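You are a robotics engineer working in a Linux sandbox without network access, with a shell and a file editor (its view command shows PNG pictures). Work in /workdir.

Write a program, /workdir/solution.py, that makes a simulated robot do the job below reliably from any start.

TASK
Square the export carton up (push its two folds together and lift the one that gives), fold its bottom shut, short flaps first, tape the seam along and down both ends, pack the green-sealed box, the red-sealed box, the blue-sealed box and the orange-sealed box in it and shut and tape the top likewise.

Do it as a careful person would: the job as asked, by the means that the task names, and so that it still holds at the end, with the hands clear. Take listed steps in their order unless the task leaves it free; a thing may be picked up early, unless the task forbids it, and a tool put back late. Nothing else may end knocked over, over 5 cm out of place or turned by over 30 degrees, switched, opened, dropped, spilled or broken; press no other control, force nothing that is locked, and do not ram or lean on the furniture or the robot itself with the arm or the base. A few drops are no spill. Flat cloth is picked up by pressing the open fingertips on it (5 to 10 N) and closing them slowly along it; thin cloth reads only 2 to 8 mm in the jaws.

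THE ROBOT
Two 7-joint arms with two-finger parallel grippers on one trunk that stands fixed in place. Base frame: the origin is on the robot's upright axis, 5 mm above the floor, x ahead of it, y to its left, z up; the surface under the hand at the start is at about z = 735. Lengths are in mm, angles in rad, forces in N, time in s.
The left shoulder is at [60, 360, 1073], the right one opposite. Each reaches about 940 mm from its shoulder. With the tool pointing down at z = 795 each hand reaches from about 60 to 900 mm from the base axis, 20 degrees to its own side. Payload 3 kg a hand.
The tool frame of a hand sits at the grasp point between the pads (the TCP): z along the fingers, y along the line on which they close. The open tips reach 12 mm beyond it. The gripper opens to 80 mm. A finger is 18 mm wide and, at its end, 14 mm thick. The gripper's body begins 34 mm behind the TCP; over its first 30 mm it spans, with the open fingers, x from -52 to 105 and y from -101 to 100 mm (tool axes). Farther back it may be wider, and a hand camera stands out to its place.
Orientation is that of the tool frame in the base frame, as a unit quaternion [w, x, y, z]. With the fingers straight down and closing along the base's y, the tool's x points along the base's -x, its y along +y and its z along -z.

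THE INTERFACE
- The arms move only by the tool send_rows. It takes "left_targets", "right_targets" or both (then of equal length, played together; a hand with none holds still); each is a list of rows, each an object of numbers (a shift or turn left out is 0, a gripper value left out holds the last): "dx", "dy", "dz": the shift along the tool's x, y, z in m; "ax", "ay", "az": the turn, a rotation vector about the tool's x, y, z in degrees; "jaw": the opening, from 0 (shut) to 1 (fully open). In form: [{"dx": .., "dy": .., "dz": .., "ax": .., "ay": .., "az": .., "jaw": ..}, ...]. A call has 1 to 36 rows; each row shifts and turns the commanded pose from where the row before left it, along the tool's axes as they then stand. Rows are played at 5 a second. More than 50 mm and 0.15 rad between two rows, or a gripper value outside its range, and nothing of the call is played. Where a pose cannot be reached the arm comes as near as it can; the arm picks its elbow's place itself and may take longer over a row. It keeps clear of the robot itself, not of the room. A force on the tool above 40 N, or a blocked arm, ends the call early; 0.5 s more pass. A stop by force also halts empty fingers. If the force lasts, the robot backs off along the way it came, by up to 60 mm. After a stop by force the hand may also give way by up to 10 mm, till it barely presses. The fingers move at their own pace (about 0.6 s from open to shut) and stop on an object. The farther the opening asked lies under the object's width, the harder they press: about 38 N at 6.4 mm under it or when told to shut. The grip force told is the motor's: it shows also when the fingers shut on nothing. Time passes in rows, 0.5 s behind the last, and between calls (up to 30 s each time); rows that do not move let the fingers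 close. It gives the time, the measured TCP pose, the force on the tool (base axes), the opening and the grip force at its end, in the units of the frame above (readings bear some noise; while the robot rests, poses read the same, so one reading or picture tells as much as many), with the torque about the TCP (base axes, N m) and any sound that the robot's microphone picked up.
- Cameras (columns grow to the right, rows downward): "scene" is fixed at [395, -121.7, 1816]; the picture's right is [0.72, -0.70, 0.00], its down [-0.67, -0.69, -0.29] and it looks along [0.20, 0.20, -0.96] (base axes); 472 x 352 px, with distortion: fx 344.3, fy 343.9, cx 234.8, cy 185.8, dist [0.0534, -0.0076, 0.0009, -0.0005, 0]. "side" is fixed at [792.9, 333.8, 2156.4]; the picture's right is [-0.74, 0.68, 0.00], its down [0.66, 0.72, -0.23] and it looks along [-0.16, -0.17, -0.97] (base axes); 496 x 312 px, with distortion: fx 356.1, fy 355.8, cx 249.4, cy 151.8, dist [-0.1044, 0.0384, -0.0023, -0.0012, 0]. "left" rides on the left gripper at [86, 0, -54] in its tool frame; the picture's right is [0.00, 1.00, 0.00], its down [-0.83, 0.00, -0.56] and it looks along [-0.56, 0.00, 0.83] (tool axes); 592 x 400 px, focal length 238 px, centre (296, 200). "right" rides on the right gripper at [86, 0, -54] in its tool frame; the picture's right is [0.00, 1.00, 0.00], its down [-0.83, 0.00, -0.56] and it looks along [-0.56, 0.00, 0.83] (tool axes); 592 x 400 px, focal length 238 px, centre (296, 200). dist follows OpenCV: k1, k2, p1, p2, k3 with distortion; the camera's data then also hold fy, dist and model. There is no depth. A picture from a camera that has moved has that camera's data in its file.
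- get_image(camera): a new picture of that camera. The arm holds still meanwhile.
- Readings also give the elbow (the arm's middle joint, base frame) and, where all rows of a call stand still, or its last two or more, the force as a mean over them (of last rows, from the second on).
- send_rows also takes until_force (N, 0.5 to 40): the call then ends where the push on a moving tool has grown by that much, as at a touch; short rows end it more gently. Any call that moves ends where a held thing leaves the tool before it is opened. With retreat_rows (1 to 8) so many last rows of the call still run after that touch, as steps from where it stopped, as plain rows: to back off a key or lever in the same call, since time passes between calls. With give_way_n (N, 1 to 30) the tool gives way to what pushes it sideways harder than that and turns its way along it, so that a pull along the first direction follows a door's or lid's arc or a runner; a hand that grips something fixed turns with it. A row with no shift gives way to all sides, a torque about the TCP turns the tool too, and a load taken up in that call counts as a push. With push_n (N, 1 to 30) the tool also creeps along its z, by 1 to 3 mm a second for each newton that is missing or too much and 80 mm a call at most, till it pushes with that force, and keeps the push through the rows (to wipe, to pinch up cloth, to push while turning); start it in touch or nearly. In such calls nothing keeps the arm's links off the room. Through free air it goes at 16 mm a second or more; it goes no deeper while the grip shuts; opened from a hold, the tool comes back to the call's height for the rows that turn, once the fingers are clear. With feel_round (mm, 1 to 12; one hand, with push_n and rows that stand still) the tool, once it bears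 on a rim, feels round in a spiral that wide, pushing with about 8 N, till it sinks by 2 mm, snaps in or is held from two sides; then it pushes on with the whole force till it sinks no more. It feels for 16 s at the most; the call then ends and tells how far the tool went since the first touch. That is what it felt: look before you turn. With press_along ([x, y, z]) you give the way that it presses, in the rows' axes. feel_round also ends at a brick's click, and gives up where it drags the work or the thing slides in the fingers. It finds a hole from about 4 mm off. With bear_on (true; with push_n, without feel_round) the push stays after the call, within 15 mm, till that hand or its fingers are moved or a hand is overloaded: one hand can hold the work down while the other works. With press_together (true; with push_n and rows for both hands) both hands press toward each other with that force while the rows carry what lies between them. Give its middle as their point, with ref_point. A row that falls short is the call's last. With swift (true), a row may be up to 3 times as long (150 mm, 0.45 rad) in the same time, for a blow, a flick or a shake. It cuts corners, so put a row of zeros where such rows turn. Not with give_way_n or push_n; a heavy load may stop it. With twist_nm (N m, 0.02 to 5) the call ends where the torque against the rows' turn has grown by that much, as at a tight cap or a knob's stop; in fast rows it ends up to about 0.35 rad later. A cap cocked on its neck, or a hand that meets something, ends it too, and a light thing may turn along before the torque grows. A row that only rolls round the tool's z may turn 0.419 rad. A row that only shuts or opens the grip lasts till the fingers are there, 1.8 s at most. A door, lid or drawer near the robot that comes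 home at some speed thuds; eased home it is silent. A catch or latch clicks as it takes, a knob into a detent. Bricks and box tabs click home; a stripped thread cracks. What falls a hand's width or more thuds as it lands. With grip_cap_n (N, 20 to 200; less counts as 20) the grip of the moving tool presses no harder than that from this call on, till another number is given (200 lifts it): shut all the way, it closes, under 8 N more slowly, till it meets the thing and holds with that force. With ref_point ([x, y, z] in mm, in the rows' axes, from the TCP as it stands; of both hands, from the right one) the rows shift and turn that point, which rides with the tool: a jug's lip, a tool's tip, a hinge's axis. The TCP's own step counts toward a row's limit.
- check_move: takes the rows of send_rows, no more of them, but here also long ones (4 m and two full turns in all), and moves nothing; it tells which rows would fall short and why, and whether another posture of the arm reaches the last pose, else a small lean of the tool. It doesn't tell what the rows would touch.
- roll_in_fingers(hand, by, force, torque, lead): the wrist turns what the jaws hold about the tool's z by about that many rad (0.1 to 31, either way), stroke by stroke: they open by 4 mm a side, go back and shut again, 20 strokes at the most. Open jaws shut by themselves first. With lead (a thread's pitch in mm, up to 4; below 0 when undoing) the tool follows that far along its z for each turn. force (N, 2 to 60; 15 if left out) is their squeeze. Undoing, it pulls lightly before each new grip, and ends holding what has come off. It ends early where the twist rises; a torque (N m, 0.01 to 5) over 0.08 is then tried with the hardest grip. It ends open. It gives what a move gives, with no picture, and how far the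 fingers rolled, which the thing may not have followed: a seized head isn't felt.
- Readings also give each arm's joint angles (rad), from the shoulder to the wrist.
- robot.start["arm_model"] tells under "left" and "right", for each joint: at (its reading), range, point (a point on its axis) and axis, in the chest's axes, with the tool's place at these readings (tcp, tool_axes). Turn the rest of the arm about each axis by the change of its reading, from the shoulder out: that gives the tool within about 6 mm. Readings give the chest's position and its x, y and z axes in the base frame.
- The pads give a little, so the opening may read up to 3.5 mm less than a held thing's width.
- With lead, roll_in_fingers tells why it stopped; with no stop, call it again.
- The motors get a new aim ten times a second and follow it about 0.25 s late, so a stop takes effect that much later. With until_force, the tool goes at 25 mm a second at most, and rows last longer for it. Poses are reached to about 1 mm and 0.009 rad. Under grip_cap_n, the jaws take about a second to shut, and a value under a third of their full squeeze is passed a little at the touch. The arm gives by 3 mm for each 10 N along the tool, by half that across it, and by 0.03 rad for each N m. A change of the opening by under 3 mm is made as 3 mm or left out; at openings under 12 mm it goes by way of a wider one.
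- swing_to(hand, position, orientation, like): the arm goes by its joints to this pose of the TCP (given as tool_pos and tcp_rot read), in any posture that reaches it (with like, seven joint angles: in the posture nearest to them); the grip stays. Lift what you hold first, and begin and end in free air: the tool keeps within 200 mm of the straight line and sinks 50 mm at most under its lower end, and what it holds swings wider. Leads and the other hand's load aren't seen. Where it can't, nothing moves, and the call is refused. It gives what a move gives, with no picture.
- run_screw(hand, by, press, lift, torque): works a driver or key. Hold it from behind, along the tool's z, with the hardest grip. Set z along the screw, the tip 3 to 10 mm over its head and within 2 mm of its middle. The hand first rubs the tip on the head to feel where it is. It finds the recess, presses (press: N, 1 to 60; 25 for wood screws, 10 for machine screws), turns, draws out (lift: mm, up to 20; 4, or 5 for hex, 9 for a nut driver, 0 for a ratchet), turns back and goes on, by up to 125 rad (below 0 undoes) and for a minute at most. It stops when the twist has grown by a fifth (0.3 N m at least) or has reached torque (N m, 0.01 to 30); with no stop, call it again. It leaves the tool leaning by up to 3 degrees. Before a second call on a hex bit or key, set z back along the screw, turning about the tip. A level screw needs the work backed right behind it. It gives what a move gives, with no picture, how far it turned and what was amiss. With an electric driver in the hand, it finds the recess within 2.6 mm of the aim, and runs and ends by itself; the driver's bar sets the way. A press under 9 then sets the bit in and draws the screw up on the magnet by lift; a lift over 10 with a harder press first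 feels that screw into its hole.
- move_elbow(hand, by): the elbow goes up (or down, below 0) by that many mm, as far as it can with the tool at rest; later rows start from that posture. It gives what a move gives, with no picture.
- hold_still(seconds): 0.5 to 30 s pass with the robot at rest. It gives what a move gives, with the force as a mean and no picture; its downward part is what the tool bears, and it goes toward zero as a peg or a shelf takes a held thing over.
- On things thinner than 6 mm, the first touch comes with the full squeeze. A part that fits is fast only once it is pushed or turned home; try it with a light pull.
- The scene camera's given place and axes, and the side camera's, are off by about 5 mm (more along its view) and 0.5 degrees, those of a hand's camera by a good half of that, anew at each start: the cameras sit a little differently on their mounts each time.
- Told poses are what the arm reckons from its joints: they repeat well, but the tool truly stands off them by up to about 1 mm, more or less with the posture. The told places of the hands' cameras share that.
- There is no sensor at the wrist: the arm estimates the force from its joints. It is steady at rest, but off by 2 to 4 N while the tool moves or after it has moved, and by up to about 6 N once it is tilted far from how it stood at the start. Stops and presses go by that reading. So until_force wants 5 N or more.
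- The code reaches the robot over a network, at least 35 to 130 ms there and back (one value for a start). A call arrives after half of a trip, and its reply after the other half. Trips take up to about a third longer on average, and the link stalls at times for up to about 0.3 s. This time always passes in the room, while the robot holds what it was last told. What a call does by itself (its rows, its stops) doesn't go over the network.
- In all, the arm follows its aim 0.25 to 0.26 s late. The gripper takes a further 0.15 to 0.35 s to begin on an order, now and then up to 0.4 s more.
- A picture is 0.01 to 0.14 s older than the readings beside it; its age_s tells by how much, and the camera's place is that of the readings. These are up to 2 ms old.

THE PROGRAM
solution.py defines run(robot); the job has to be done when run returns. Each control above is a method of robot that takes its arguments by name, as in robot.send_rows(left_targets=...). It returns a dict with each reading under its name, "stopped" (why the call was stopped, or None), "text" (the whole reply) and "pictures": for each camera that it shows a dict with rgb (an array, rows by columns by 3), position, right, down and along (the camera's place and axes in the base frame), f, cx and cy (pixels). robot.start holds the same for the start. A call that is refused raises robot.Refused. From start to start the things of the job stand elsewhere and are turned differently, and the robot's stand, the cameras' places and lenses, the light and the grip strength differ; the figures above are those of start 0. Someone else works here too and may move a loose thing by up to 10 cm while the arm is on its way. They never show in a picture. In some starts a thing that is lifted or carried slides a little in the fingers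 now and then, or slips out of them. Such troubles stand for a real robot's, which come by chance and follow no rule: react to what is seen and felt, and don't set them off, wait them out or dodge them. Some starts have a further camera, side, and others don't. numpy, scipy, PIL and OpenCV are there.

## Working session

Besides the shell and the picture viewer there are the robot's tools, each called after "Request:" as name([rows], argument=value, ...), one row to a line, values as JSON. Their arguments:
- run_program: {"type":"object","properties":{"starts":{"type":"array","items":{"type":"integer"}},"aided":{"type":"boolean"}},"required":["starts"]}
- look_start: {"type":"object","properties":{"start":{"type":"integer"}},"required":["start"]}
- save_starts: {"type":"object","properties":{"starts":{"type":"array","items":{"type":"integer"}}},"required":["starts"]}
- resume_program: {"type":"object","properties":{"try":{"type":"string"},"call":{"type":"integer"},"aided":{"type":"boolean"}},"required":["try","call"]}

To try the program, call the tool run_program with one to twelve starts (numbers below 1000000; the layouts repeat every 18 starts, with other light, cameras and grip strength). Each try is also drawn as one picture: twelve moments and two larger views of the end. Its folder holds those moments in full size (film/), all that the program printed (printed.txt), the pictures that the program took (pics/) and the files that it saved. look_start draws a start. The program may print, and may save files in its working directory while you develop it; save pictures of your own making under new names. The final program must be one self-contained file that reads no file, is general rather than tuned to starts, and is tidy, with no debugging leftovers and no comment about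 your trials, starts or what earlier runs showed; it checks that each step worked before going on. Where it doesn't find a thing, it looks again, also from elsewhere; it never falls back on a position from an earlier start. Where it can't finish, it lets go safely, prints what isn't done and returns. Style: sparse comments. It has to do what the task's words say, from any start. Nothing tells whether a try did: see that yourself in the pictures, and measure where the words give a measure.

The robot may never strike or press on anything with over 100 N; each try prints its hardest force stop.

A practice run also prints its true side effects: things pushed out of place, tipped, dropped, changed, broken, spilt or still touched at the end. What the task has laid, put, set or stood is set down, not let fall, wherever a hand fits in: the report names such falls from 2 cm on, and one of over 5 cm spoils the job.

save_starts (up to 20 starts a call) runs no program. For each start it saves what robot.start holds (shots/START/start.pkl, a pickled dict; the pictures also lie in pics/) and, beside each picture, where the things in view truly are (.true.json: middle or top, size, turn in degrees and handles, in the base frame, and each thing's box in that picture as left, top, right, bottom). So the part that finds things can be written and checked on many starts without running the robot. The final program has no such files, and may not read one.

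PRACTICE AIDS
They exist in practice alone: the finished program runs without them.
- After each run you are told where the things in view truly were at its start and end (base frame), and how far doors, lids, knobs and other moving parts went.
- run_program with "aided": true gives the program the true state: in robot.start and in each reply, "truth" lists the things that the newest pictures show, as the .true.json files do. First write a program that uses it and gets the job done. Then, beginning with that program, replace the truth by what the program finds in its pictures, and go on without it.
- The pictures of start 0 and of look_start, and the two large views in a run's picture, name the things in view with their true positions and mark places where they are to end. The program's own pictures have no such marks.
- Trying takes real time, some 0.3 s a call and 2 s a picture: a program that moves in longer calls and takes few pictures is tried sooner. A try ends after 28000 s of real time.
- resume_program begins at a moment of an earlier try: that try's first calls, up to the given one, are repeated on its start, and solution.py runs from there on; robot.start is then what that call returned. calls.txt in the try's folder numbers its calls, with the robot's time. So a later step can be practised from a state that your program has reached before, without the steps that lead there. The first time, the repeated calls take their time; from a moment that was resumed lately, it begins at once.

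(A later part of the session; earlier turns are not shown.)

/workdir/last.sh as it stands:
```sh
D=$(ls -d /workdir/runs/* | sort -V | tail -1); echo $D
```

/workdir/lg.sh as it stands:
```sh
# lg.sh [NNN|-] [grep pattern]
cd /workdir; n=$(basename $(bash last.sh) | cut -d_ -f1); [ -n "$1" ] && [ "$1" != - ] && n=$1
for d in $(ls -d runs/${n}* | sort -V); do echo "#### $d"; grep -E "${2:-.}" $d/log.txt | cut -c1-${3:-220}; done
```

Request:
run_program(starts=[0], aided=true)

```text
start 0: the program ran to its end; ended at 103 s after 52 calls; force stops 0; side effects: none; picture: runs/052_start0/film.png
truly, at the start (base frame, mm): green-sealed box middle [736.0, -183.0, 802.0], turned 87.0 degrees; export carton inside top [621.0, 240.0, 813.0], turned -119.0 degrees; red-sealed box middle [678.0, -178.0, 802.0], turned 87.0 degrees; blue-sealed box middle [620.0, -177.0, 802.0], turned 87.0 degrees; orange-sealed box middle [562.0, -172.0, 802.0], turned 87.0 degrees; export carton left bottom flap middle [600.0, 286.0, 743.0], turned to 0.0 degrees (shut 90.0, open 0.0); export carton front bottom flap middle [582.0, 262.0, 737.0], turned to 0.0 degrees (shut 90.0, open 0.0); export carton left wall middle [696.0, 233.0, 743.0], turned to 2.0 degrees (shut 90.0, open 0.0); ribbed foam stand middle [649.0, -178.0, 752.0], turned 87.0 degrees; export carton back bottom flap middle [510.0, 131.0, 746.0], turned to 0.0 degrees (shut 90.0, open 0.0); export carton back wall middle [609.0, 76.0, 746.0], turned to 178.0 degrees (shut 90.0, open 0.0); export carton left top flap middle [793.0, 180.0, 743.0], turned to 0.0 degrees (shut 90.0, open 0.0); export carton front top flap middle [781.0, 152.0, 737.0], turned to 0.0 degrees (shut 90.0, open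 0.0); export carton right bottom flap middle [499.0, 102.0, 739.0], turned to -0.0 degrees (shut 90.0, open 0.0); export carton right wall middle [595.0, 49.0, 739.0], turned to 2.0 degrees (shut 90.0, open 0.0); red tape gun middle [667.0, 492.0, 764.0], turned 3.0 degrees
truly, at the end (base frame, mm): green-sealed box middle [736.0, -182.0, 802.0], turned 87.0 degrees; export carton inside top [552.0, 165.0, 814.0], turned -118.0 degrees; red-sealed box middle [678.0, -177.0, 802.0], turned 87.0 degrees; blue-sealed box middle [616.0, -233.0, 802.0], turned 87.0 degrees; orange-sealed box middle [560.0, -204.0, 802.0], turned 87.0 degrees; export carton left wall middle [631.0, 164.0, 772.0], turned to 22.7 degrees (shut 90.0, open 0.0); export carton left top flap middle [728.0, 112.0, 775.0], turned to 0.0 degrees (shut 90.0, open 0.0); export carton left bottom flap middle [535.0, 216.0, 769.0], turned to 0.0 degrees (shut 90.0, open 0.0); export carton front top flap middle [715.0, 77.0, 743.0], turned to 0.0 degrees (shut 90.0, open 0.0); export carton front bottom flap middle [515.0, 185.0, 737.0], turned to 0.9 degrees (shut 90.0, open 0.0); export carton back wall middle [548.0, 10.0, 801.0], turned to 157.3 degrees (shut 90.0, open 0.0); export carton back bottom flap middle [448.0, 64.0, 798.0], turned to 0.0 degrees (shut 90.0, open 0.0); export carton back top flap middle [648.0, -44.0, 805.0], turned to -0.4 degrees (shut 90.0, open 0.0); red tape gun middle [667.0, 492.0, 764.0], turned 3.0 degrees; carton leaflet middle [1001.0, 192.0, 868.0], turned -94.0 degrees; ribbed foam stand middle [649.0, -178.0, 752.0], turned 87.0 degrees
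truly, parts that move: export carton left bottom flap turns from 90 (shut) to 0 (open) degrees: 0 at the start, 0 to 0 on the way, 0 at the end; export carton front bottom flap turns from 90 (shut) to 0 (open) degrees: 0 at the start, 0 to 0.9 on the way, 0.9 at the end; export carton left wall turns from 90 (shut) to 0 (open) degrees: 2 at the start, 2 to 62.4 on the way, 22.7 at the end; export carton back bottom flap turns from 90 (shut) to 0 (open) degrees: 0 at the start, 0 to 0 on the way, 0 at the end; export carton back wall turns from 90 (shut) to 0 (open) degrees: 178 at the start, 117.6 to 178 on the way, 157.3 at the end; export carton left top flap turns from 90 (shut) to 0 (open) degrees: 0 at the start, 0 to 0 on the way, 0 at the end; export carton front top flap turns from 90 (shut) to 0 (open) degrees: 0 at the start, 0 to 0 on the way, 0 at the end; export carton right bottom flap turns from 90 (shut) to 0 (open) degrees: -0 at the start, -0 to -0 on the way, -0 at the end
```

```bash
cd /workdir && bash lg.sh
```

```text
#### runs/052_start0
== 0 find the carton call 0 t 0.0 
  1 overview l F[1 0 0] w80.0 r F[0 0 -1] w80.0 
  4 find_carton l F[1 0 2] w80.0 r F[1 -1 -3] w80.0 
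  7 find_carton l F[0 0 1] w80.0 r F[0 -1 0] w80.0 Q[12 23 21 96 -9 62 -74] 
* calibrate p6 m0.98 [ 646.1  141.  -118.7    2.1   -4.9] [0 0 0 0 0 0 0 0] err [-0.   0.6  0.1] th2 z8.2 
  10 overview r F[0 0 -1] w80.0 
  11 press_on_carton l F[1 -1 0] w0.0 
* see_carton p8 m0.98 [ 646.   140.6 -118.8    2.1    0. ] [0 0 0 0 0 0 0 0] err [0.4 0.7 0. ] th2 z8.3 
  14 press_on_carton l F[0 0 1] w0.0 
  15 feel_down l F[0 0 1] w0.0  stopped in row 13 (left hand): the force on the tool changed by as much as was asked; the commanded pose now lies on the row's line, as far along as the tool got
  16 overview l F[1 0 0] w79.5 
* calibrate p8 m0.99 [ 646.5  141.  -118.8    2.1    0. ] [0 0 0 0 0 0 0 0]
== 1 find the tape gun call 16 t 26.9 
  17 find_gun l F[-1 -2 1] w79.5 
* see_gun p9 m0.97 [667.6 493.    2.6] err [ 0.6  1.  -0.4] z28.3
  19 over_gun l F[0 1 2] w79.5 Q[20 13 -28 129 25 17 -206] 
* see_gun p10 m0.86 [666.1 491.3   2.8] err [-0.9 -0.7 -0.2] z28.3
  21 overview l F[2 0 1] w79.5 
== 2 find the boxes call 21 t 44.8 
  22 overview r F[-2 -1 -2] w80.0 
  24 view_from_above r F[0 0 -1] w80.0 
* see_box p12 m1.00 green [736 -183 866 87] err [-0.1 -0.2  0.7]
* see_box p12 m0.98 red [679 -178 866 87] err [-0.3 -0.6  0.7]
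* see_box p12 m0.98 blue [620 -177 866 87] err [-0.4 -0.4  0.7]
* see_box p12 m0.95 orange [563 -173 866 87] err [-0.5 -0.5  0.7]
  26 overview r F[1 0 -3] w80.0 
== 3 choose a place to work call 26 t 50.7 
== 4 square the carton up call 26 t 50.7 [450.  60. -16.]
  27 overview l F[1 0 1] w79.5 r F[1 0 -2] w80.0 
* see_carton p14 m0.99 [ 646.7  140.7 -118.9    1.9    0. ] [0 0 0 0 0 0 0 0] err [-0.   1.3 -0.1] th2 z5.5 
  30 press_on_carton l F[0 -1 2] w0.0 
* see_carton p16 m0.98 [ 646.7  140.7 -118.8    2.     0. ] [0 0 0 0 0 0 0 0] err [-0.   1.2  0. ] th2 z5.6 
  33 press_on_carton l F[1 0 0] w0.0 
  34 feel_down l F[1 0 2] w0.0  stopped in row 14 (left hand): the force on the tool changed by as much as was asked; the commanded pose now lies on the row's line, as far along as the tool got
  35 make_room l F[0 -4 8] w0.0 
  36 overview l F[2 -1 1] w79.6 r F[0 0 0] w80.0 
* see_carton p18 m0.99 [ 648.8  195.8 -120.4    1.8    0. ] [0 0 0 0 0 0 0 0] err [-0.1  0.8 -0. ] th2 z5.4 
  39 open_carton l F[1 -1 0] w79.6 r F[0 0 -1] w60.0 Q[14 23 27 109 -9 40 -105] th2
* see_carton p20 m0.99 [ 647.8  196.5 -120.4    2.1    0. ] [0 0 0 0 0 0 0 0] err [-0.1 -0.2 -0. ] th2 z5.6 
  42 open_carton l F[0 -1 0] w79.6 r F[3 -2 1] w60.0 th2
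  43 open_carton l F[0 0 0] w79.6 r F[0 -1 0] w60.0 th2
  44 open_carton l F[16 28 2] w79.6 r F[-18 -29 0] w64.2 th2
  45 open_carton l F[4 5 0] w79.8 r F[-3 -8 4] w60.7 Q[17 32 23 109 -14 31 -102] th62
  46 open_carton l F[-1 0 0] w79.6 r F[1 -2 0] w59.6 th18
  47 open_carton r F[0 0 3] w55.5 th10
  48 open_carton l F[0 1 1] w79.4 r F[0 -1 -1] w28.4 Q[-12 21 52 125 -6 10 -111] th23
  49 open_carton l F[-2 -5 4] w79.6 r F[0 -1 0] w0.0 Q[-12 21 52 125 -6 10 -111] th23
FAILED square the carton up Trouble("the carton's fold is not in the fingers")
```

```bash
cd /workdir && wc -l src/*.py && cat src/a_base.py src/b_move.py
```

```text
   73 src/a_base.py
  177 src/b_move.py
  163 src/c_see.py
   76 src/d_find.py
   96 src/e_poses.py
  136 src/f_room.py
  500 src/g_job.py
  102 src/z_dev.py
 1323 total
"""Erect a flat carton, tape its bottom, pack four sealed boxes in it and tape its top.

Lengths are in mm and angles in degrees. A pose is (position, rotation matrix[, jaw opening]).
"""
import functools
import itertools
import re

import cv2
import numpy as np
from scipy import ndimage
from scipy.spatial.transform import Rotation

X, Y, Z = np.eye(3)
FLAT = np.array([1.0, 1.0, 0.0])
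SIDES = {"left": 1, "right": -1}
SEALS = ("green", "red", "blue", "orange")

LENGTH, WIDTH, HEIGHT, FLAP, BOARD = 209.5, 149.5, 151.0, 75.0, 3.5
HALF_FLAT, FLAT_TOP = (LENGTH + WIDTH) / 2, 12.4
BOX_TOP = 130.0
TIP, PALM = 12.0, 34.0
CAMERA, CAMERA_VIEW = np.array([86.0, 0.0, -54.0]), np.array([-0.56, 0.0, 0.83])
RIM_OVER, RIM_UPRIGHT = FLAP + HEIGHT, HEIGHT + 1.2
GUN_HUB, GUN_GRIP, GUN_ROLLER = np.array([[37.0, 9.8, 53.4], [-40.0, -17.5, 29.0], [141.5, -50.5, 29.0]])


class Trouble(Exception):
    """A step did not work."""


def vec(*values):
    return np.array(values, float)


def unit(v):
    return v / np.linalg.norm(v)


def sin(angle):
    return np.sin(np.radians(angle))


def cos(angle):
    return np.cos(np.radians(angle))


def heading(v):
    return np.degrees(np.arctan2(v[1], v[0]))


def wrap(angle, period=360):
    return (angle + period / 2) % period - period / 2


def rot(axis, angle):
    return Rotation.from_rotvec(axis * np.radians(angle)).as_matrix()


def frame(z, x):
    z = unit(z)
    x = unit(x - z * (z @ x))
    return np.c_[x, np.cross(z, x), z]


def grid(*axes):
    return np.array(list(itertools.product(*axes)), float)


def raised(pose, by):
    return (pose[0] + Z * by,) + tuple(pose[1:])


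# ---------------------------------------------------------------- moving

class Site:
    """A frame that stands on the table."""

    def __init__(self, x=0.0, y=0.0, turn=0.0, z=0.0):
        self.origin, self.axes = vec(x, y, z), rot(Z, turn)

    def world(self, points):
        return self.origin + points @ self.axes.T

    def local(self, points):
        return (points - self.origin) @ self.axes

    def pose(self, pose):
        return (self.world(pose[0]), self.axes @ pose[1]) + tuple(pose[2:])


class ArmModel:
    def __init__(self, start, hand):
        model, chest = start["arm_model"][hand], vec(*start["chest position"])
        self.rest, self.limits = vec(*model["at"]), np.array(model["range"]).T
        self.points, self.axes = np.array(model["point"]) + chest, np.array([unit(vec(*a)) for a in model["axis"]])
        self.tool, self.tool_axes = vec(*model["tcp"]) + chest, np.array(model["tool_axes"]).T
        self.roll_sign = np.sign(self.axes[6] @ self.tool_axes[:, 2])

    def forward(self, joints):
        turn, shift, points, axes = np.eye(3), np.zeros(3), [], []
        steps = Rotation.from_rotvec(self.axes * (joints - self.rest)[:, None]).as_matrix()
        for point, axis, step in zip(self.points, self.axes, steps):
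            points.append(turn @ point + shift)
            axes.append(turn @ axis)
            shift, turn = shift + turn @ (point - step @ point), turn @ step
        return turn @ self.tool + shift, turn @ self.tool_axes, np.array(points), np.array(axes)

    def posture(self, pose):
        """Elbow-up joint angles for the pose, and the degrees left to the nearest limit (below 0: no reach)."""
        bearing = heading(pose[0] - 200 * pose[1][:, 2] - self.points[0])
        joints = np.radians(vec(bearing * self.axes[0, 2], 0, 0, 115, 0, 60, 0))
        level = self.forward(joints)[1].T @ pose[1]
        joints[6] = self.roll_sign * np.arctan2(level[1, 0] - level[0, 1], level[0, 0] + level[1, 1])
        for _ in range(25):
            tool, turn, points, axes = self.forward(joints)
            miss = np.r_[(pose[0] - tool) / 300, Rotation.from_matrix(pose[1] @ turn.T).as_rotvec()]
            slopes = np.r_[np.cross(axes, tool - points).T / 300, axes.T] * vec(1, 1, 0, 1, 1, 1, 1)
            step = slopes.T @ np.linalg.solve(slopes @ slopes.T + 1e-3 * np.eye(6), miss)
            joints += step / max(1, abs(step).max() / 0.4)
            if abs(miss).max() < 1e-3:
                break
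        middle = self.limits[:, 6].mean()
        joints[6] = middle + wrap(joints[6] - middle, 2 * np.pi)
        spare = np.degrees(np.r_[joints - self.limits[0], self.limits[1] - joints, joints[3] - 0.6].min())
        return joints, spare if abs(miss).max() < 0.005 else -20 - 100 * abs(miss).max()


class Slipped(Trouble):
    """A held thing left the fingers."""


class Hands:
    def __init__(self, robot):
        self.robot, self.reply = robot, robot.start
        self.models = {hand: ArmModel(robot.start, hand) for hand in SIDES}
        self.aim = {hand: self.pose(hand) for hand in SIDES}
        self.loaded = set()
        self.heard = ""

    def read(self, hand, name):
        return np.array(self.reply[f"{hand}_{name}"], float)

    def pose(self, hand):
        return self.read(hand, "tool_pos"), Rotation.from_quat(np.roll(self.read(hand, "tcp_rot"), -1)).as_matrix()

    def jaw(self, hand):
        return float(self.read(hand, "gripper_width"))

    def wait(self, seconds):
        self.reply = self.robot.hold_still(seconds=seconds)

    def paths(self, ways, step, turn):
        """Cut the hands' waypoints into equally many short steps; rolls go the way the wrist allows."""
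        paths = {hand: [self.aim[hand]] for hand in ways}
        wrists = {hand: model.roll_sign * (self.read(hand, "joint angles")[6] - model.limits[:, 6].mean())
                  for hand, model in self.models.items()}
        for i in range(max(map(len, ways.values()))):
            legs, count = {}, 1
            for hand, way in ways.items():
                start, goal = paths[hand][-1], way[min(i, len(way) - 1)]
                change = start[1].T @ goal[1]
                lean = np.cross(Z, change[:, 2])
                lean *= np.arctan2(np.linalg.norm(lean), change[2, 2]) / (np.linalg.norm(lean) + 1e-12)
                roll = (Rotation.from_rotvec(-lean) * Rotation.from_matrix(change)).as_rotvec()[2]
                if abs(roll) > 0.6 and abs(wrists[hand] + roll) > np.pi:
                    roll -= 2 * np.pi * np.sign(roll)
                wrists[hand] += roll
                legs[hand] = start, goal, lean, roll
                count = max(count, np.linalg.norm(goal[0] - start[0]) / step,
                            np.degrees(np.linalg.norm(lean + roll * Z)) / turn)
            for hand, (start, goal, lean, roll) in legs.items():
                for part in np.linspace(0, 1, int(np.ceil(count - 1e-6)) + 1)[1:]:
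                    change = Rotation.from_rotvec(lean * part) * Rotation.from_rotvec(Z * roll * part)
                    paths[hand].append((start[0] + (goal[0] - start[0]) * part, start[1] @ change.as_matrix()) + goal[2:])
        return {hand: path[1:] for hand, path in paths.items()}

    def rows(self, hand, path):
        rows = []
        for before, pose in zip([self.aim[hand]] + path, path):
            shift = (pose[0] - before[0]) @ before[1] / 1000
            turn = np.degrees(Rotation.from_matrix(before[1].T @ pose[1]).as_rotvec())
            values = np.r_[shift, turn, np.clip(pose[2:], 0, 80) / 80].tolist()
            rows.append(dict(zip(("dx", "dy", "dz", "ax", "ay", "az", "jaw"), values)))
        return rows

    def move(self, site=Site(), left=None, right=None, step=35, turn=7, **options):
        """Go through poses given in the site's frame. Tells whether an awaited touch ended the move."""
        ways = {hand: [site.pose(pose) for pose in (way if isinstance(way, list) else [way])]
                for hand, way in zip(SIDES, (left, right)) if way is not None}
        paths = self.paths(ways, step, turn)
        done, total = 0, max(map(len, paths.values()))
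        while done < total:
            parts = {hand: path[done:done + 36] for hand, path in paths.items()}
            targets = {f"{hand}_targets": self.rows(hand, part) for hand, part in parts.items()}
            self.reply = self.robot.send_rows(**targets, **options)
            self.heard += self.reply["text"].partition("heard:")[2].split("\n")[0]
            stop = self.reply["stopped"]
            self.aim.update({hand: self.pose(hand) if stop else part[-1][:2] for hand, part in parts.items()})
            if not stop:
                self.check_arrival(paths)
                done += 36
            elif "left the tool" in stop:
                if any(f"({hand} hand)" in stop for hand in self.loaded):
                    raise Slipped(stop)
                done += int(re.search(r"\d+", stop).group())
            elif "until_force" in options and "as was asked" in stop:
                return True
            else:
                self.aim = {hand: self.pose(hand) for hand in SIDES}
                raise Trouble(stop)
        return False

    def check_arrival(self, hands):
        for hand in hands:
            give = 8 + 0.6 * np.linalg.norm(self.read(hand, "force"))
            if np.linalg.norm(self.pose(hand)[0] - self.aim[hand][0]) > give:
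                raise Trouble(f"the {hand} hand fell short of its pose")

    def swing(self, hand, pose):
        """Go by the joints, into the elbow-up posture."""
        self.reply = self.robot.swing_to(hand=hand, position=pose[0].tolist(),
                                         orientation=np.roll(Rotation.from_matrix(pose[1]).as_quat(), 1).tolist(),
                                         like=self.models[hand].posture(pose)[0].tolist())
        self.aim[hand] = self.pose(hand) if self.reply["stopped"] else pose[:2]
        if self.reply["stopped"]:
            raise Trouble(self.reply["stopped"])

    def travel(self, site, height, **goals):
        """Rise to a height over the table, go across and come down to the goals."""
        def lifted(pose):
            return raised(pose[:2], max(0, site.origin[2] + height - pose[0][2]))

        goals = {hand: site.pose(goal) for hand, goal in goals.items()}
        self.move(**{hand: [lifted(self.aim[hand]), lifted(goal) + goal[2:], goal] for hand, goal in goals.items()})

    def grip(self, hand, force):
        self.move(**{hand: self.aim[hand] + (0,)}, grip_cap_n=force)
        self.loaded.add(hand)
        return self.jaw(hand)

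    def release(self, hand, jaw):
        self.loaded.discard(hand)
        self.move(**{hand: [self.aim[hand] + (jaw,)] * 4})


def both(pose_for):
    return {hand: pose_for(side) for hand, side in SIDES.items()}
```

```bash
cd /workdir && cat src/g_job.py
```

```text
# ---------------------------------------------------------------- the job

def flap_folds(bottom=(0, 0), top=(0, 0)):
    """Folds of all flaps from those of each end's long and short ones."""
    return vec(*bottom, *bottom, *top, *top)


def require(condition, otherwise):
    if not condition:
        raise Trouble(otherwise)


class Job:
    def __init__(self, robot):
        self.hands = Hands(robot)
        self.eyes = {hand: Eye() for hand in SIDES}
        self.table = 738.0
        self.tries = 0
        self.lie, self.carton, self.folds = "flat", None, flap_folds()
        self.gun, self.boxes = None, {}
        self.survey, self.room, self.work = [], None, None

    @property
    def bench(self):
        return Site(z=self.table)

    @property
    def site(self):
        return Site(*self.carton[:3], self.table)

    @property
    def rim(self):
        return RIM_UPRIGHT if self.lie == "upright" else RIM_OVER

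    def move(self, **ways):
        return self.hands.move(self.site, **ways)

    def shots(self, *hands):
        return [Shot(self.hands.robot.get_image(camera=hand)["pictures"][hand], self.eyes[hand],
                     self.hands.pose(hand) + (self.hands.jaw(hand),)) for hand in hands or SIDES]

    def overview(self, *hands):
        """Go to where the cameras see the whole table; to another such place at each new try."""
        shift = (vec(0, 0, 0), vec(-60, 50, -30), vec(40, -60, -20))[self.tries % 3]
        goals = {hand: (vec(505, 100 + 200 * SIDES[hand], 400) + shift, leaning(-X, -14), 80) for hand in hands or SIDES}
        self.hands.travel(self.bench, 370, **goals)

    def stations(self):
        self.hands.travel(self.site, self.rim + 130,
                          **both(lambda side: station(rot(Z, 15 * (self.tries % 2)) @ Y * side, self.rim)))

    def see_carton(self, *hands):
        """Measure the carton afresh and tell how far it has moved."""
        shots, model, flat = self.shots(*hands), carton_model(self.lie, self.table), self.lie == "flat"
        guess = np.r_[self.carton[:4], 0, self.folds]
        spread = np.r_[20, 20, 8, 4, 0, np.where((self.folds == 0) | (self.folds == 90), 0 if flat else 2.5, 10)]
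        state, match = fit(shots, "brown", model, guess, spread)
        if match < 0.8:
            guess = search(shots, "brown", model, guess, 130, range(-36, 37, 6), 10)
            state, match = max((state, match), fit(shots, "brown", model, guess, spread), key=lambda found: found[1])
        require(match > 0.6, f"the carton does not look as it should (match {match:.2f})")
        moved = np.linalg.norm((state - self.carton)[:3] * vec(1, 1, 3))
        self.carton = state
        return moved

    @staticmethod
    def close_in(go, see):
        """Approach a thing until it is still where it was last seen."""
        for _ in range(4):
            go()
            if see() < 15:
                return
        raise Trouble("a thing keeps moving")

    def inspect(self):
        self.close_in(self.stations, self.see_carton)

    def feel_down(self, hand, depth, force=8):
        return self.hands.move(**{hand: raised(self.hands.aim[hand], -depth)}, step=2, until_force=force)

    # finding the things

    def find_carton(self):
        self.overview()
        shots, model = self.shots(), carton_model("flat", self.table)
        spread = np.r_[30, 30, 10, 0, 10, np.zeros(8)]
        guess = search(shots, "brown", model, np.r_[580, 130, 0, 2.1, 0, self.folds], 340, range(-220, -40, 6))
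        state, match = fit(shots, "brown", model, guess, spread)
        require(match > 0.35, "no flat carton is in view")
        state[2] = max(state[2] - vec(0, 180), key=lambda turn: slot_depth(shots, vec(*state[:2], turn, self.table + state[4])))
        middle = (vec(*state[:2], 0) + vec(520, 80, 0)) / 2
        for bearing, aside, lean in ((130, 70, -8), (70, 10, 0)):
            self.hands.move(self.bench, **both(
                lambda side: viewing(middle + side * aside * Y, rot(Z, side * bearing) @ X, lean, 400)))
            shots += self.shots()
        state = self.calibrate(shots, state, spread)
        self.carton, self.survey = state, shots
        self.overview("right")
        tips = dragging_hands(None, state, state)
        self.press_on_carton(tips)
        self.table = self.hands.pose("left")[0][2] - TIP - FLAT_TOP
        self.overview("left")
        self.calibrate(shots, state, spread * (np.arange(13) < 3))

    def calibrate(self, shots, guess, spread):
        eyes = list(self.eyes.values())
        state, match = fit(shots, "brown", carton_model("flat", self.table), guess, spread, eyes)
        require(match > 0.85, "the views of the flat carton disagree")
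        for eye, mount in zip(eyes, state[13:].reshape(2, 6)):
            eye.mount = mount
        self.table += state[4]
        return np.r_[state[:4], 0, self.folds]

    def see_gun(self, reach=130):
        def model(state):
            return Site(*state, self.table).world(gun_faces())

        shots = self.shots("left")
        guess = vec(660, 490, 0) if self.gun is None else self.gun
        state, match = fit(shots, "red", model, search(shots, "red", model, guess, reach, range(-48, 49, 8), 8), (9, 9, 5))
        require(match > 0.45, "the tape gun is not in view")
        self.gun = state
        self.survey += shots
        return np.linalg.norm((state - guess) * vec(1, 1, 3))

    def over_gun(self):
        self.hands.travel(Site(*self.gun, self.table), 330, left=viewing(vec(0, -30, 30), X, -24, 290))

    def find_gun(self):
        self.hands.travel(self.bench, 370, left=viewing(vec(620 + 60 * self.tries, 370, 0), -X, -8, 500))
        self.see_gun(280)
        self.close_in(self.over_gun, self.see_gun)
        self.overview("left")

    def view_from_above(self, hand, point):
        out = unit((self.hands.models[hand].points[0] - point) * FLAT)
        views = [viewing(self.bench.local(point), out, lean, 290 + 30 * self.tries) for lean in range(-15, 31, 5)]
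        view = max(views, key=lambda pose: min(self.spare(hand, [self.bench.pose(pose)]), 10))
        self.hands.travel(self.bench, 330, **{hand: view})

    def spare(self, hand, poses):
        return min(self.hands.models[hand].posture(pose)[1] for pose in poses)

    def find_boxes(self):
        self.overview("right")
        shots = self.shots("right")
        near, _, score = max((find_box(shots, seal, vec(650, -150, self.table + BOX_TOP), 350) for seal in SEALS),
                             key=lambda found: found[2])
        require(score > 0.3, "no sealed box is in view")
        self.view_from_above("right", near)
        shots = self.shots("right")
        for seal in SEALS:
            self.see_box(shots, seal, near, 260)
        self.survey += shots
        self.overview("right")

    def see_box(self, shots, seal, near, reach):
        top, turn, score = find_box(shots, seal, near, reach)
        require(score > 0.35, f"the {seal}-sealed box is not in view")
        self.boxes[seal] = fit_box(shots[0], top, turn)
        return np.linalg.norm(top - near)

    def map_room(self):
        tops, turns = zip(*self.boxes.values())
        stand = Site(*np.mean(tops, axis=0)[:2], turns[1], self.table)
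        self.room = Room(self.survey, self.table, carton_model("flat", self.table)(self.carton),
                         Site(*self.gun, self.table), stand)
        self.work = work_place(self.room, self.hands.models)

    # squaring the carton up

    def press_on_carton(self, tips):
        hover = {hand: raised(tip, 170) for hand, tip in tips.items()}
        self.close_in(lambda: self.hands.travel(self.site, 200, **hover), self.see_carton)
        self.move(**{hand: raised(tip, 35) for hand, tip in tips.items()}, step=20)
        for hand in tips:
            require(self.feel_down(hand, 50), "the fingertip did not meet the carton")

    def make_room(self):
        """Slide the flat carton to where both hands fit beside its folds."""
        for _ in range(6):
            self.overview()
            self.see_carton()
            here = self.carton[:3]
            goal = opening_place(self.room, self.hands.models, here)
            if (goal == here).all():
                return
            via = slide_via(self.room, here, goal)
            goal = goal if np.linalg.norm(via - here) < 35 else via
            tips = dragging_hands(self.room, here, goal)
            self.press_on_carton(tips)
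            if np.linalg.norm(self.carton[:3] - here) < 15:
                held = {hand: (self.site.local(self.hands.aim[hand][0]) - 4 * Z, tip[1]) for hand, tip in tips.items()}
                way = [Site(*place, self.table) for place in np.linspace(self.carton[:3], goal + unit(goal - here) * 3, 6)]
                self.hands.move(**{hand: [site.pose(pose) for site in way] for hand, pose in held.items()}, step=8, turn=2)
        raise Trouble("the flat carton would not slide clear")

    def open_carton(self):
        """Push the folds together, lift the one that gives and pinch it."""
        near, far = -HALF_FLAT * X, HALF_FLAT * X
        self.close_in(lambda: self.hands.travel(self.site, 220, left=pusher(near + vec(90, 0, 220), 20),
                                                right=lifter(far + vec(0, 0, 220), 12, 60)), self.see_carton)
        self.move(left=[pusher(near + vec(-10, 0, 80), 5), pusher(near + vec(-5, 0, 25), 5)],
                  right=[lifter(far + vec(8, 0, 80), 12, 60), lifter(far + vec(5, 0, 25), 12, 60)], step=20)
        self.move(left=pusher(near + vec(-4, 0, 1), 5), right=lifter(far + vec(4, 0, 8), 12, 60), step=5)
        self.move(left=pusher(near + vec(17, 0, -1), 5), right=lifter(far + vec(-17, 0, 10), 12, 60), step=2)

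        def hinged(corner, press):
            rising = far + (BOARD + WIDTH * sin(corner)) * Z
            sliding = far - (LENGTH + WIDTH * cos(corner)) * X
            return (pusher(sliding + press * X, np.interp(corner, (20, 70), (5, 43))),
                    lifter(rising - press * unit(rising - sliding - 2 * Z), 12, 60))

        def tilted(corner, rise, jaw):
            span = LENGTH * slope(rise) + WIDTH * slope(rise + corner)
            rising, lean = far + (6 + span[2]) * Z, 25 + rise / 4.5
            hook = lifter(rising - 24 * slope(90 - lean) + 2 * X, lean, jaw)
            return (pusher(far + (1 - span[0]) * X, min(43, 8 + rise)),
                    astride(rising, corner, rise, lean, jaw) if rise > 20 else hook)

        def follow(pairs, **pace):
            self.move(**dict(zip(SIDES, map(list, zip(*pairs)))), **pace)

        follow([hinged(corner, np.interp(corner, (8, 22, 45, 60), (17, 12, 6, 4)))
                for corner in (4, 8, 14, 22, 32, 45, 60)], step=5, turn=3)
        follow([hinged(*stage) for stage in ((45, 1), (30, -1), (20, -4), (15, -8))], step=8)
        self.move(right=lifter(far + vec(-6, 0, 14), 25, 56), step=5)
        follow([tilted(*stage) for stage in ((20, 0, 50), (30, 8, 45), (34, 18, 40), (34, 28, 34), (32, 40, 28))], step=7)
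        backing = self.site.local(self.hands.aim["left"][0])
        follow([((backing - 2 * i * X, leaning(X, -43)), tilted(32, 40, 28)[1][:2] + (0,)) for i in range(6)],
               grip_cap_n=20)
        self.hands.loaded.add("right")
        require(5 < self.hands.jaw("right") < 14, "the carton's fold is not in the fingers")
        self.move(left=pusher(vec(-150, 0, 100), 20), right=lifter(vec(60, 0, 380), 0, 0), step=15)

    def square_up(self):
        """Stand the opened sleeve on one fold and press the other down past square, so that it stays square."""
        self.make_room()
        self.open_carton()
        place = squaring_place(self.room, self.hands.models, self.work)
        spot, hands = Site(*place, self.table), self.hands
        aside = self.site.pose(pusher(vec(-200, 0, 360), 0))
        hands.move(left=[aside, (vec(600, max(aside[0][1], 380), aside[0][2]), aside[1])])
        hands.move(spot, right=[lifter(380 * Z, 0, 0), lifter(350 * Z, 0, 0)], step=20)
        require(self.feel_down("right", 50, 6) and hands.jaw("right") > 5, "the sleeve did not come down on its fold")
        hands.release("right", 34)

        def diamond(corner):
            span = LENGTH * X + WIDTH * slope(corner)
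            top, rise = np.linalg.norm(span) * Z, 90 - np.degrees(np.arctan2(span[2], span[0]))
            if corner < 75:
                return top - PALM * Z, lifter(top, 0, 0)[1], 14 + 100 * sin(corner / 2) / cos(corner / 2)
            return astride(top - Z, corner, rise, (90 - rise - corner / 2) * 0.6, np.interp(corner, (80, 120), (76, 30)))

        hands.move(spot, right=[diamond(corner) for corner in (25, 35, 45, 55, 65)], step=2)
        hands.move(spot, right=[diamond(corner) for corner in (80, 90, 100, 110, 120, 135)], step=5)
        hands.wait(12)
        hands.move(spot, right=[astride(vec(-WIDTH, 0, BOARD) + LENGTH * slope(180 - corner), corner, 180 - corner, -10, 30)
                                for corner in (125, 110, 95, 85)], step=8)
        self.lie = "lying"
        self.carton = np.r_[spot.world(-WIDTH / 2 * X)[:2], place[2], 91, 0, self.folds]

    def stand_up(self):
        """Tip the sleeve onto its top flaps by one bottom flap and turn it to the place of work."""
        hands, edge = self.hands, 149 * Y
        self.overview("right")
        self.see_carton()
        require(abs(self.carton[3] - 90) < 12, "the sleeve did not stay square")
        hands.travel(self.site, 370, right=viewing(vec(0, 30, 110), rot(Z, 20) @ Y, 5, 430))
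        hands.travel(self.site, 340, left=raised(tipping(edge - 60 * Y, 0), 130)[:1] + (leaning(X, 0), 40))
        hands.swing("left", self.site.pose(raised(tipping(edge - 50 * Y, 0), 90)))
        self.close_in(lambda: self.move(left=tipping(edge - 50 * Y, 0)), self.see_carton)
        edge = edge - LENGTH / 2 * cos(self.carton[3]) * X
        self.move(left=tipping(edge, 0), step=10)
        require(2 < hands.grip("left", 20) < 6, "the flap is not in the fingers")
        pivot = self.site.local(vec(*self.work[:2], self.table)) - 106 * Y
        self.move(left=[tipping(edge + (pivot - edge + 15 * Z) * part, 36 * part) for part in np.linspace(0, 1, 8)],
                  step=12, turn=3)
        self.move(left=[tipping(pivot - 2 * Z, angle) for angle in (36, 45, 55, 65, 75, 85)] + [tipping(pivot, 90)],
                  step=6, turn=2)
        start = Site(*self.work[:2], self.carton[2] + 90, self.table)
        held = start.local(hands.aim["left"][0]), start.axes.T @ hands.aim["left"][1]
        way = [Site(*self.work[:2], turn, self.table) for turn in np.linspace(self.carton[2] + 90, self.work[2] + 3, 12)]
        hands.move(left=[site.pose(raised(held, 12)) for site in way] + [way[-1].pose(raised(held, 2))], step=8, turn=4)
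        hands.release("left", 30)
        self.lie = "over"
        self.carton[:4] = *self.work, 90

    # flaps

    def set_folds(self, long, short):
        self.folds = flap_folds((long, short)) if self.lie == "over" else flap_folds((90, 90), (long, short))

    def check_flaps(self, what):
        self.inspect()
        require(abs(self.carton[5:] - self.folds).max() < 28, f"the {what} did not stay folded")

    def spread_long_flaps(self):
        """Crease the long flaps outward, out of the way of the short ones and of the hands."""
        self.inspect()
        rim = self.rim
        self.move(**both(lambda side: [raised(in_long_flap(rim, side, -30), 60), raised(in_long_flap(rim, side, 0, 10), 50),
                                       in_long_flap(rim, side, 0, 10)]), step=20)
        self.set_folds(-50, 0)
        self.move(**both(lambda side: [in_long_flap(rim, side, fold) for fold in range(-30, -91, -15)]), step=5)
        self.hands.wait(3)
        self.move(**both(lambda side: [in_long_flap(rim, side, fold) for fold in (-60, -30)]), step=10)
        self.check_flaps("spread flaps")

    def fold_short_flaps(self):
        """Over an empty carton they are creased well past level; over the boxes there is no room for that."""
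        self.inspect()
        rim, empty = self.rim, self.lie == "over"
        folds = np.linspace(25, 150 if empty else 106, 9)
        self.move(**both(lambda side: [station(rot(Z, 45) @ Y * side, rim - 20), raised(on_short_flap(rim, side, 0, 15), 60),
                                       on_short_flap(rim, side, 0, 15)]), step=20)
        self.set_folds(-50, 85 if empty else 60)
        self.move(**both(lambda side: [on_short_flap(rim, side, fold) for fold in folds]), step=5)
        self.hands.wait(28)
        self.move(**both(lambda side: [on_short_flap(rim, side, fold) for fold in folds[-2:1:-2]]
                         + [raised(on_short_flap(rim, side, 0), 60), station(rot(Z, 45) @ Y * side, rim - 20)]), step=12)
        self.check_flaps("short flaps")

    def fold_long_flaps(self):
        self.inspect()
        rim = self.rim
        above = both(lambda side: raised(on_long_flap(rim, side, -58, 15), 80))
        beside = both(lambda side: on_long_flap(rim, side, -58, 15))
        rising = both(lambda side: [on_long_flap(rim, side, fold) for fold in (-40, -20, 0, 20, 40, 55)])
        if self.lie == "over":
            self.move(**above)
            self.move(**beside, step=20)
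            self.move(**rising, step=5)
        else:
            # The left hand keeps the short flaps down until the first long one covers them.
            high, low, down = (holding_down(vec(0, 40, rim + height), 90, 20) for height in (90, 45, -2))
            self.move(left=[high, low], right=[above["right"], beside["right"]], step=20)
            self.move(left=down, step=5)
            self.move(right=rising["right"], step=5)
            self.move(left=[high, above["left"], beside["left"]], step=15)
            self.move(left=rising["left"], step=5)
        self.set_folds(50, 80)
        self.move(**both(lambda side: [on_long_flap(rim, side, fold) for fold in (70, 90)]), step=5)
        self.hands.wait(25)
        self.move(**both(lambda side: [on_long_flap(rim, side, fold) for fold in (60, 30)]), step=10)
        self.check_flaps("long flaps")

    # taping

    def tape(self):
        """Roll the tape up the near end, along the seam and down the far end, then tip the gun to cut it."""
        hands = self.hands
        self.inspect()
        top = self.rim + BOARD
        self.close_in(self.over_gun, self.see_gun)
        rest = Site(*self.gun, self.table)
        hands.move(rest, left=raised(on_gun(), 70) + (50,), step=20)
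        hands.move(rest, left=on_gun(), step=10)
        require(abs(hands.grip("left", 200) - 22) < 3, "the gun's handle is not in the fingers")
        hands.move(rest, left=raised(on_gun(), 100), step=10)

        def roller(x, z, steep):
            return rolling(vec(x, 0, top + z + 2), steep)

        def holder(x, y, z):
            return holding_down(vec(x, y, top + z), *((-90, 45) if y else (-45, 30)))

        ready = self.site.pose(roller(-160, 30, 90))
        lifted = rest.pose(raised(on_gun(), 100))
        way = [lifted, (lifted[0] + vec(-40, -60, 200), lifted[1]), (vec(450, 300, self.table + 420), ready[1])]
        hands.move(left=way + [ready], step=25, turn=5)
        self.see_carton("right")
        self.move(right=holder(55, 0, 80))
        self.move(right=holder(55, 0, -6), step=8)
        self.move(left=roller(-132, -70, 92), step=20)
        hands.heard = ""
        for x, z in ((-114, -70), (-114, -40), (-114, -3), (-112, 2), (-108, 6), (-102, 7), (-68, 7)):
            self.move(left=roller(x, z, 92), step=3)
        self.move(right=[holder(55, 0, 40), holder(0, -62, 25)], step=15)
        self.move(right=holder(0, -62, -6), step=5)
        for x, steep in ((-28, 80), (32, 60), (62, 50), (87, 42), (102, 42)):
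            self.move(left=roller(x, 7, steep), step=3, turn=2)
        for x, z in ((108, 6), (114, 2), (116, -3), (117, -10), (117, -40), (117, -68)):
            self.move(left=roller(x, z, 42), step=3)
        for steep in (47, 51, 55, 59):
            if "snap" not in hands.heard:
                self.move(left=roller(118 + max(0, steep - 53) * 0.4, -68, steep), turn=2)
        cut = "snap" in hands.heard
        self.move(left=roller(150, -55, 56), step=5)
        self.move(left=[roller(150, 20, 70), roller(100, 60, 90)], right=[holder(0, -62, 20), station(-Y, top)], step=15)
        hands.move(left=way[::-1], step=25, turn=5)
        hands.move(rest, left=on_gun(), step=8)
        hands.release("left", 50)
        hands.move(rest, left=raised(on_gun(), 150), step=20)
        self.set_folds(90, 90)
        require(cut, "the tape was not cut")
        self.check_flaps("taped flaps")

    # turning over and packing

    def turn_over(self):
        hands = self.hands
        self.inspect()
        low, high = 101 * Z, 128 * Z

        def holds(middle, roll, gap):
            return both(lambda side: squeezing(side, middle, roll, gap))

        for hand, pose in holds(high + 170 * Z, 0, 50).items():
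            hands.swing(hand, self.site.pose(pose))
        self.move(**holds(high + 60 * Z, 0, 20), step=20)
        self.move(**holds(high, 0, 15), step=20)
        self.move(**holds(high, 0, -4.5), step=4)
        squeeze = (hands.read("left", "force") - hands.read("right", "force")) @ self.site.axes[:, 1] / 2
        require(squeeze > 6, "the carton is not between the hands")
        air = vec(15, 0, 300)
        stages = [(high + 20 * Z, 0), (air, 0)] + [(air, roll) for roll in range(6, 181, 6)] + [(low + 15 * Z, 180)]
        self.move(**both(lambda side: [squeezing(side, *stage, -4.5) for stage in stages]), step=10)
        self.move(**holds(low - Z, 180, -4.5), step=2)
        self.lie = "upright"
        self.set_folds(0, 0)
        self.move(**holds(low, 180, 15), step=4)
        self.move(**both(lambda side: [squeezing(side, low + 60 * Z, 180, 20), squeezing(side, air, 180, 50)]), step=20)
        for hand, side in SIDES.items():
            hands.swing(hand, self.site.pose(station(side * Y, self.rim + 30)))
        self.inspect()

    def plan_pick(self, seal):
        """The hand and its poses at the box, lifting it and over the carton; leant only as far as reach demands."""
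        top, turn = self.boxes[seal]
        plans = []
        for hand, end, lean in itertools.product(("right", "left"), (0, 180), (0, 12, 24)):
            out, offset = rot(Z, turn + end) @ X, 10 + 0.6 * lean
            grasp = top - offset * out, leaning(out, -lean)
            clear = grasp[0] + 145 * Z - 2 * lean * out
            reach = (clear - self.hands.models[hand].points[0]) * FLAT
            aloft = clear + 105 * Z - unit(reach) * max(0, np.linalg.norm(reach) - 680 - 2 * lean)
            way = [grasp, raised(grasp, 45), (clear, grasp[1]), (aloft, grasp[1])]
            for out in (-X, X):
                inside = (lean / 2 - 4 - offset) * out + (BOX_TOP + 4) * Z, leaning(out, -lean)
                spare = self.spare(hand, way + [self.site.pose(raised(inside, up)) for up in (0, 246)])
                plans.append((min(spare, 12) - lean / 6 - 3 * (hand == "left") - out[0] / 4, hand, way, inside))
        return max(plans, key=lambda plan: plan[0])[1:]

    def pack(self, seal):
        hands, count = self.hands, SEALS.index(seal)
        hand = self.plan_pick(seal)[0]
        other = "left" if hand == "right" else "right"
        hands.travel(self.site, 340, **{other: viewing(100 * Z, rot(Z, 20 * SIDES[other]) @ Y * SIDES[other], 20, 520)})
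        self.close_in(lambda: self.view_from_above(hand, self.boxes[seal][0]),
                      lambda: self.see_box(self.shots(hand), seal, self.boxes[seal][0], 130))
        chosen, way, inside = self.plan_pick(seal)
        require(chosen == hand, "the box now lies better for the other hand")
        hands.move(**{hand: [way[2] + (46,), way[1]]}, step=25)
        hands.move(**{hand: way[0]}, step=8)
        require(abs(hands.grip(hand, 25) - 24) < 3, f"the {seal}-sealed box is not in the fingers")
        hands.move(**{hand: way[1]}, step=8)
        hands.move(**{hand: way[2:]}, step=20)
        self.see_carton(other)

        def at(y, z):
            return inside[0] + vec(0, y, z), inside[1]

        # Each box first shoves those before it to the wall, then backs off to leave the fingers room.
        entry, shove = (-44, 60 - 25 * count) if count else (10, 10)
        final = shove - 21 if count else entry
        self.move(**{hand: [at(entry, 246), at(entry, 160)]}, step=25)
        self.move(**{hand: at(entry, 40)}, step=10)
        self.move(**{hand: [at(max(entry, -36), 14), at(shove, 14), at(final, 14)]}, step=5)
        self.feel_down(hand, 15)
        hands.release(hand, 29)
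        self.move(**{hand: [at(final, 40), at(0, 170)]}, step=15)
        top, _, score = find_box(self.shots(hand), seal, self.site.world((BOX_TOP + 4) * Z), 70)
        require(score > 0.2, f"the {seal}-sealed box is not in the carton")

    def back_off(self):
        """Set down what is held and take both hands up."""
        hands = self.hands
        hands.aim = {hand: hands.pose(hand) for hand in SIDES}
        for hand in list(hands.loaded):
            hands.loaded.discard(hand)
            if hands.jaw(hand) > 2:
                self.feel_down(hand, hands.aim[hand][0][2] - self.table - 25)
            hands.release(hand, hands.jaw(hand) + 20)
        hands.move(**{hand: raised(pose, np.clip(self.table + 340 - pose[0][2], 0, 340))
                      for hand, pose in hands.aim.items()}, step=15)

    def steps(self):
        def shut(end):
            return [(f"fold the short {end} flaps", self.fold_short_flaps),
                    (f"fold the long {end} flaps", self.fold_long_flaps), (f"tape the {end}", self.tape)]

        return [("find the carton", self.find_carton), ("find the tape gun", self.find_gun),
                ("find the boxes", self.find_boxes), ("choose a place to work", self.map_room),
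                ("square the carton up", self.square_up), ("stand it bottom up", self.stand_up),
                ("spread the long bottom flaps", self.spread_long_flaps), *shut("bottom"),
                ("turn the carton over", self.turn_over), ("spread the long top flaps", self.spread_long_flaps),
                *[(f"pack the {seal}-sealed box", functools.partial(self.pack, seal)) for seal in SEALS], *shut("top")]
```

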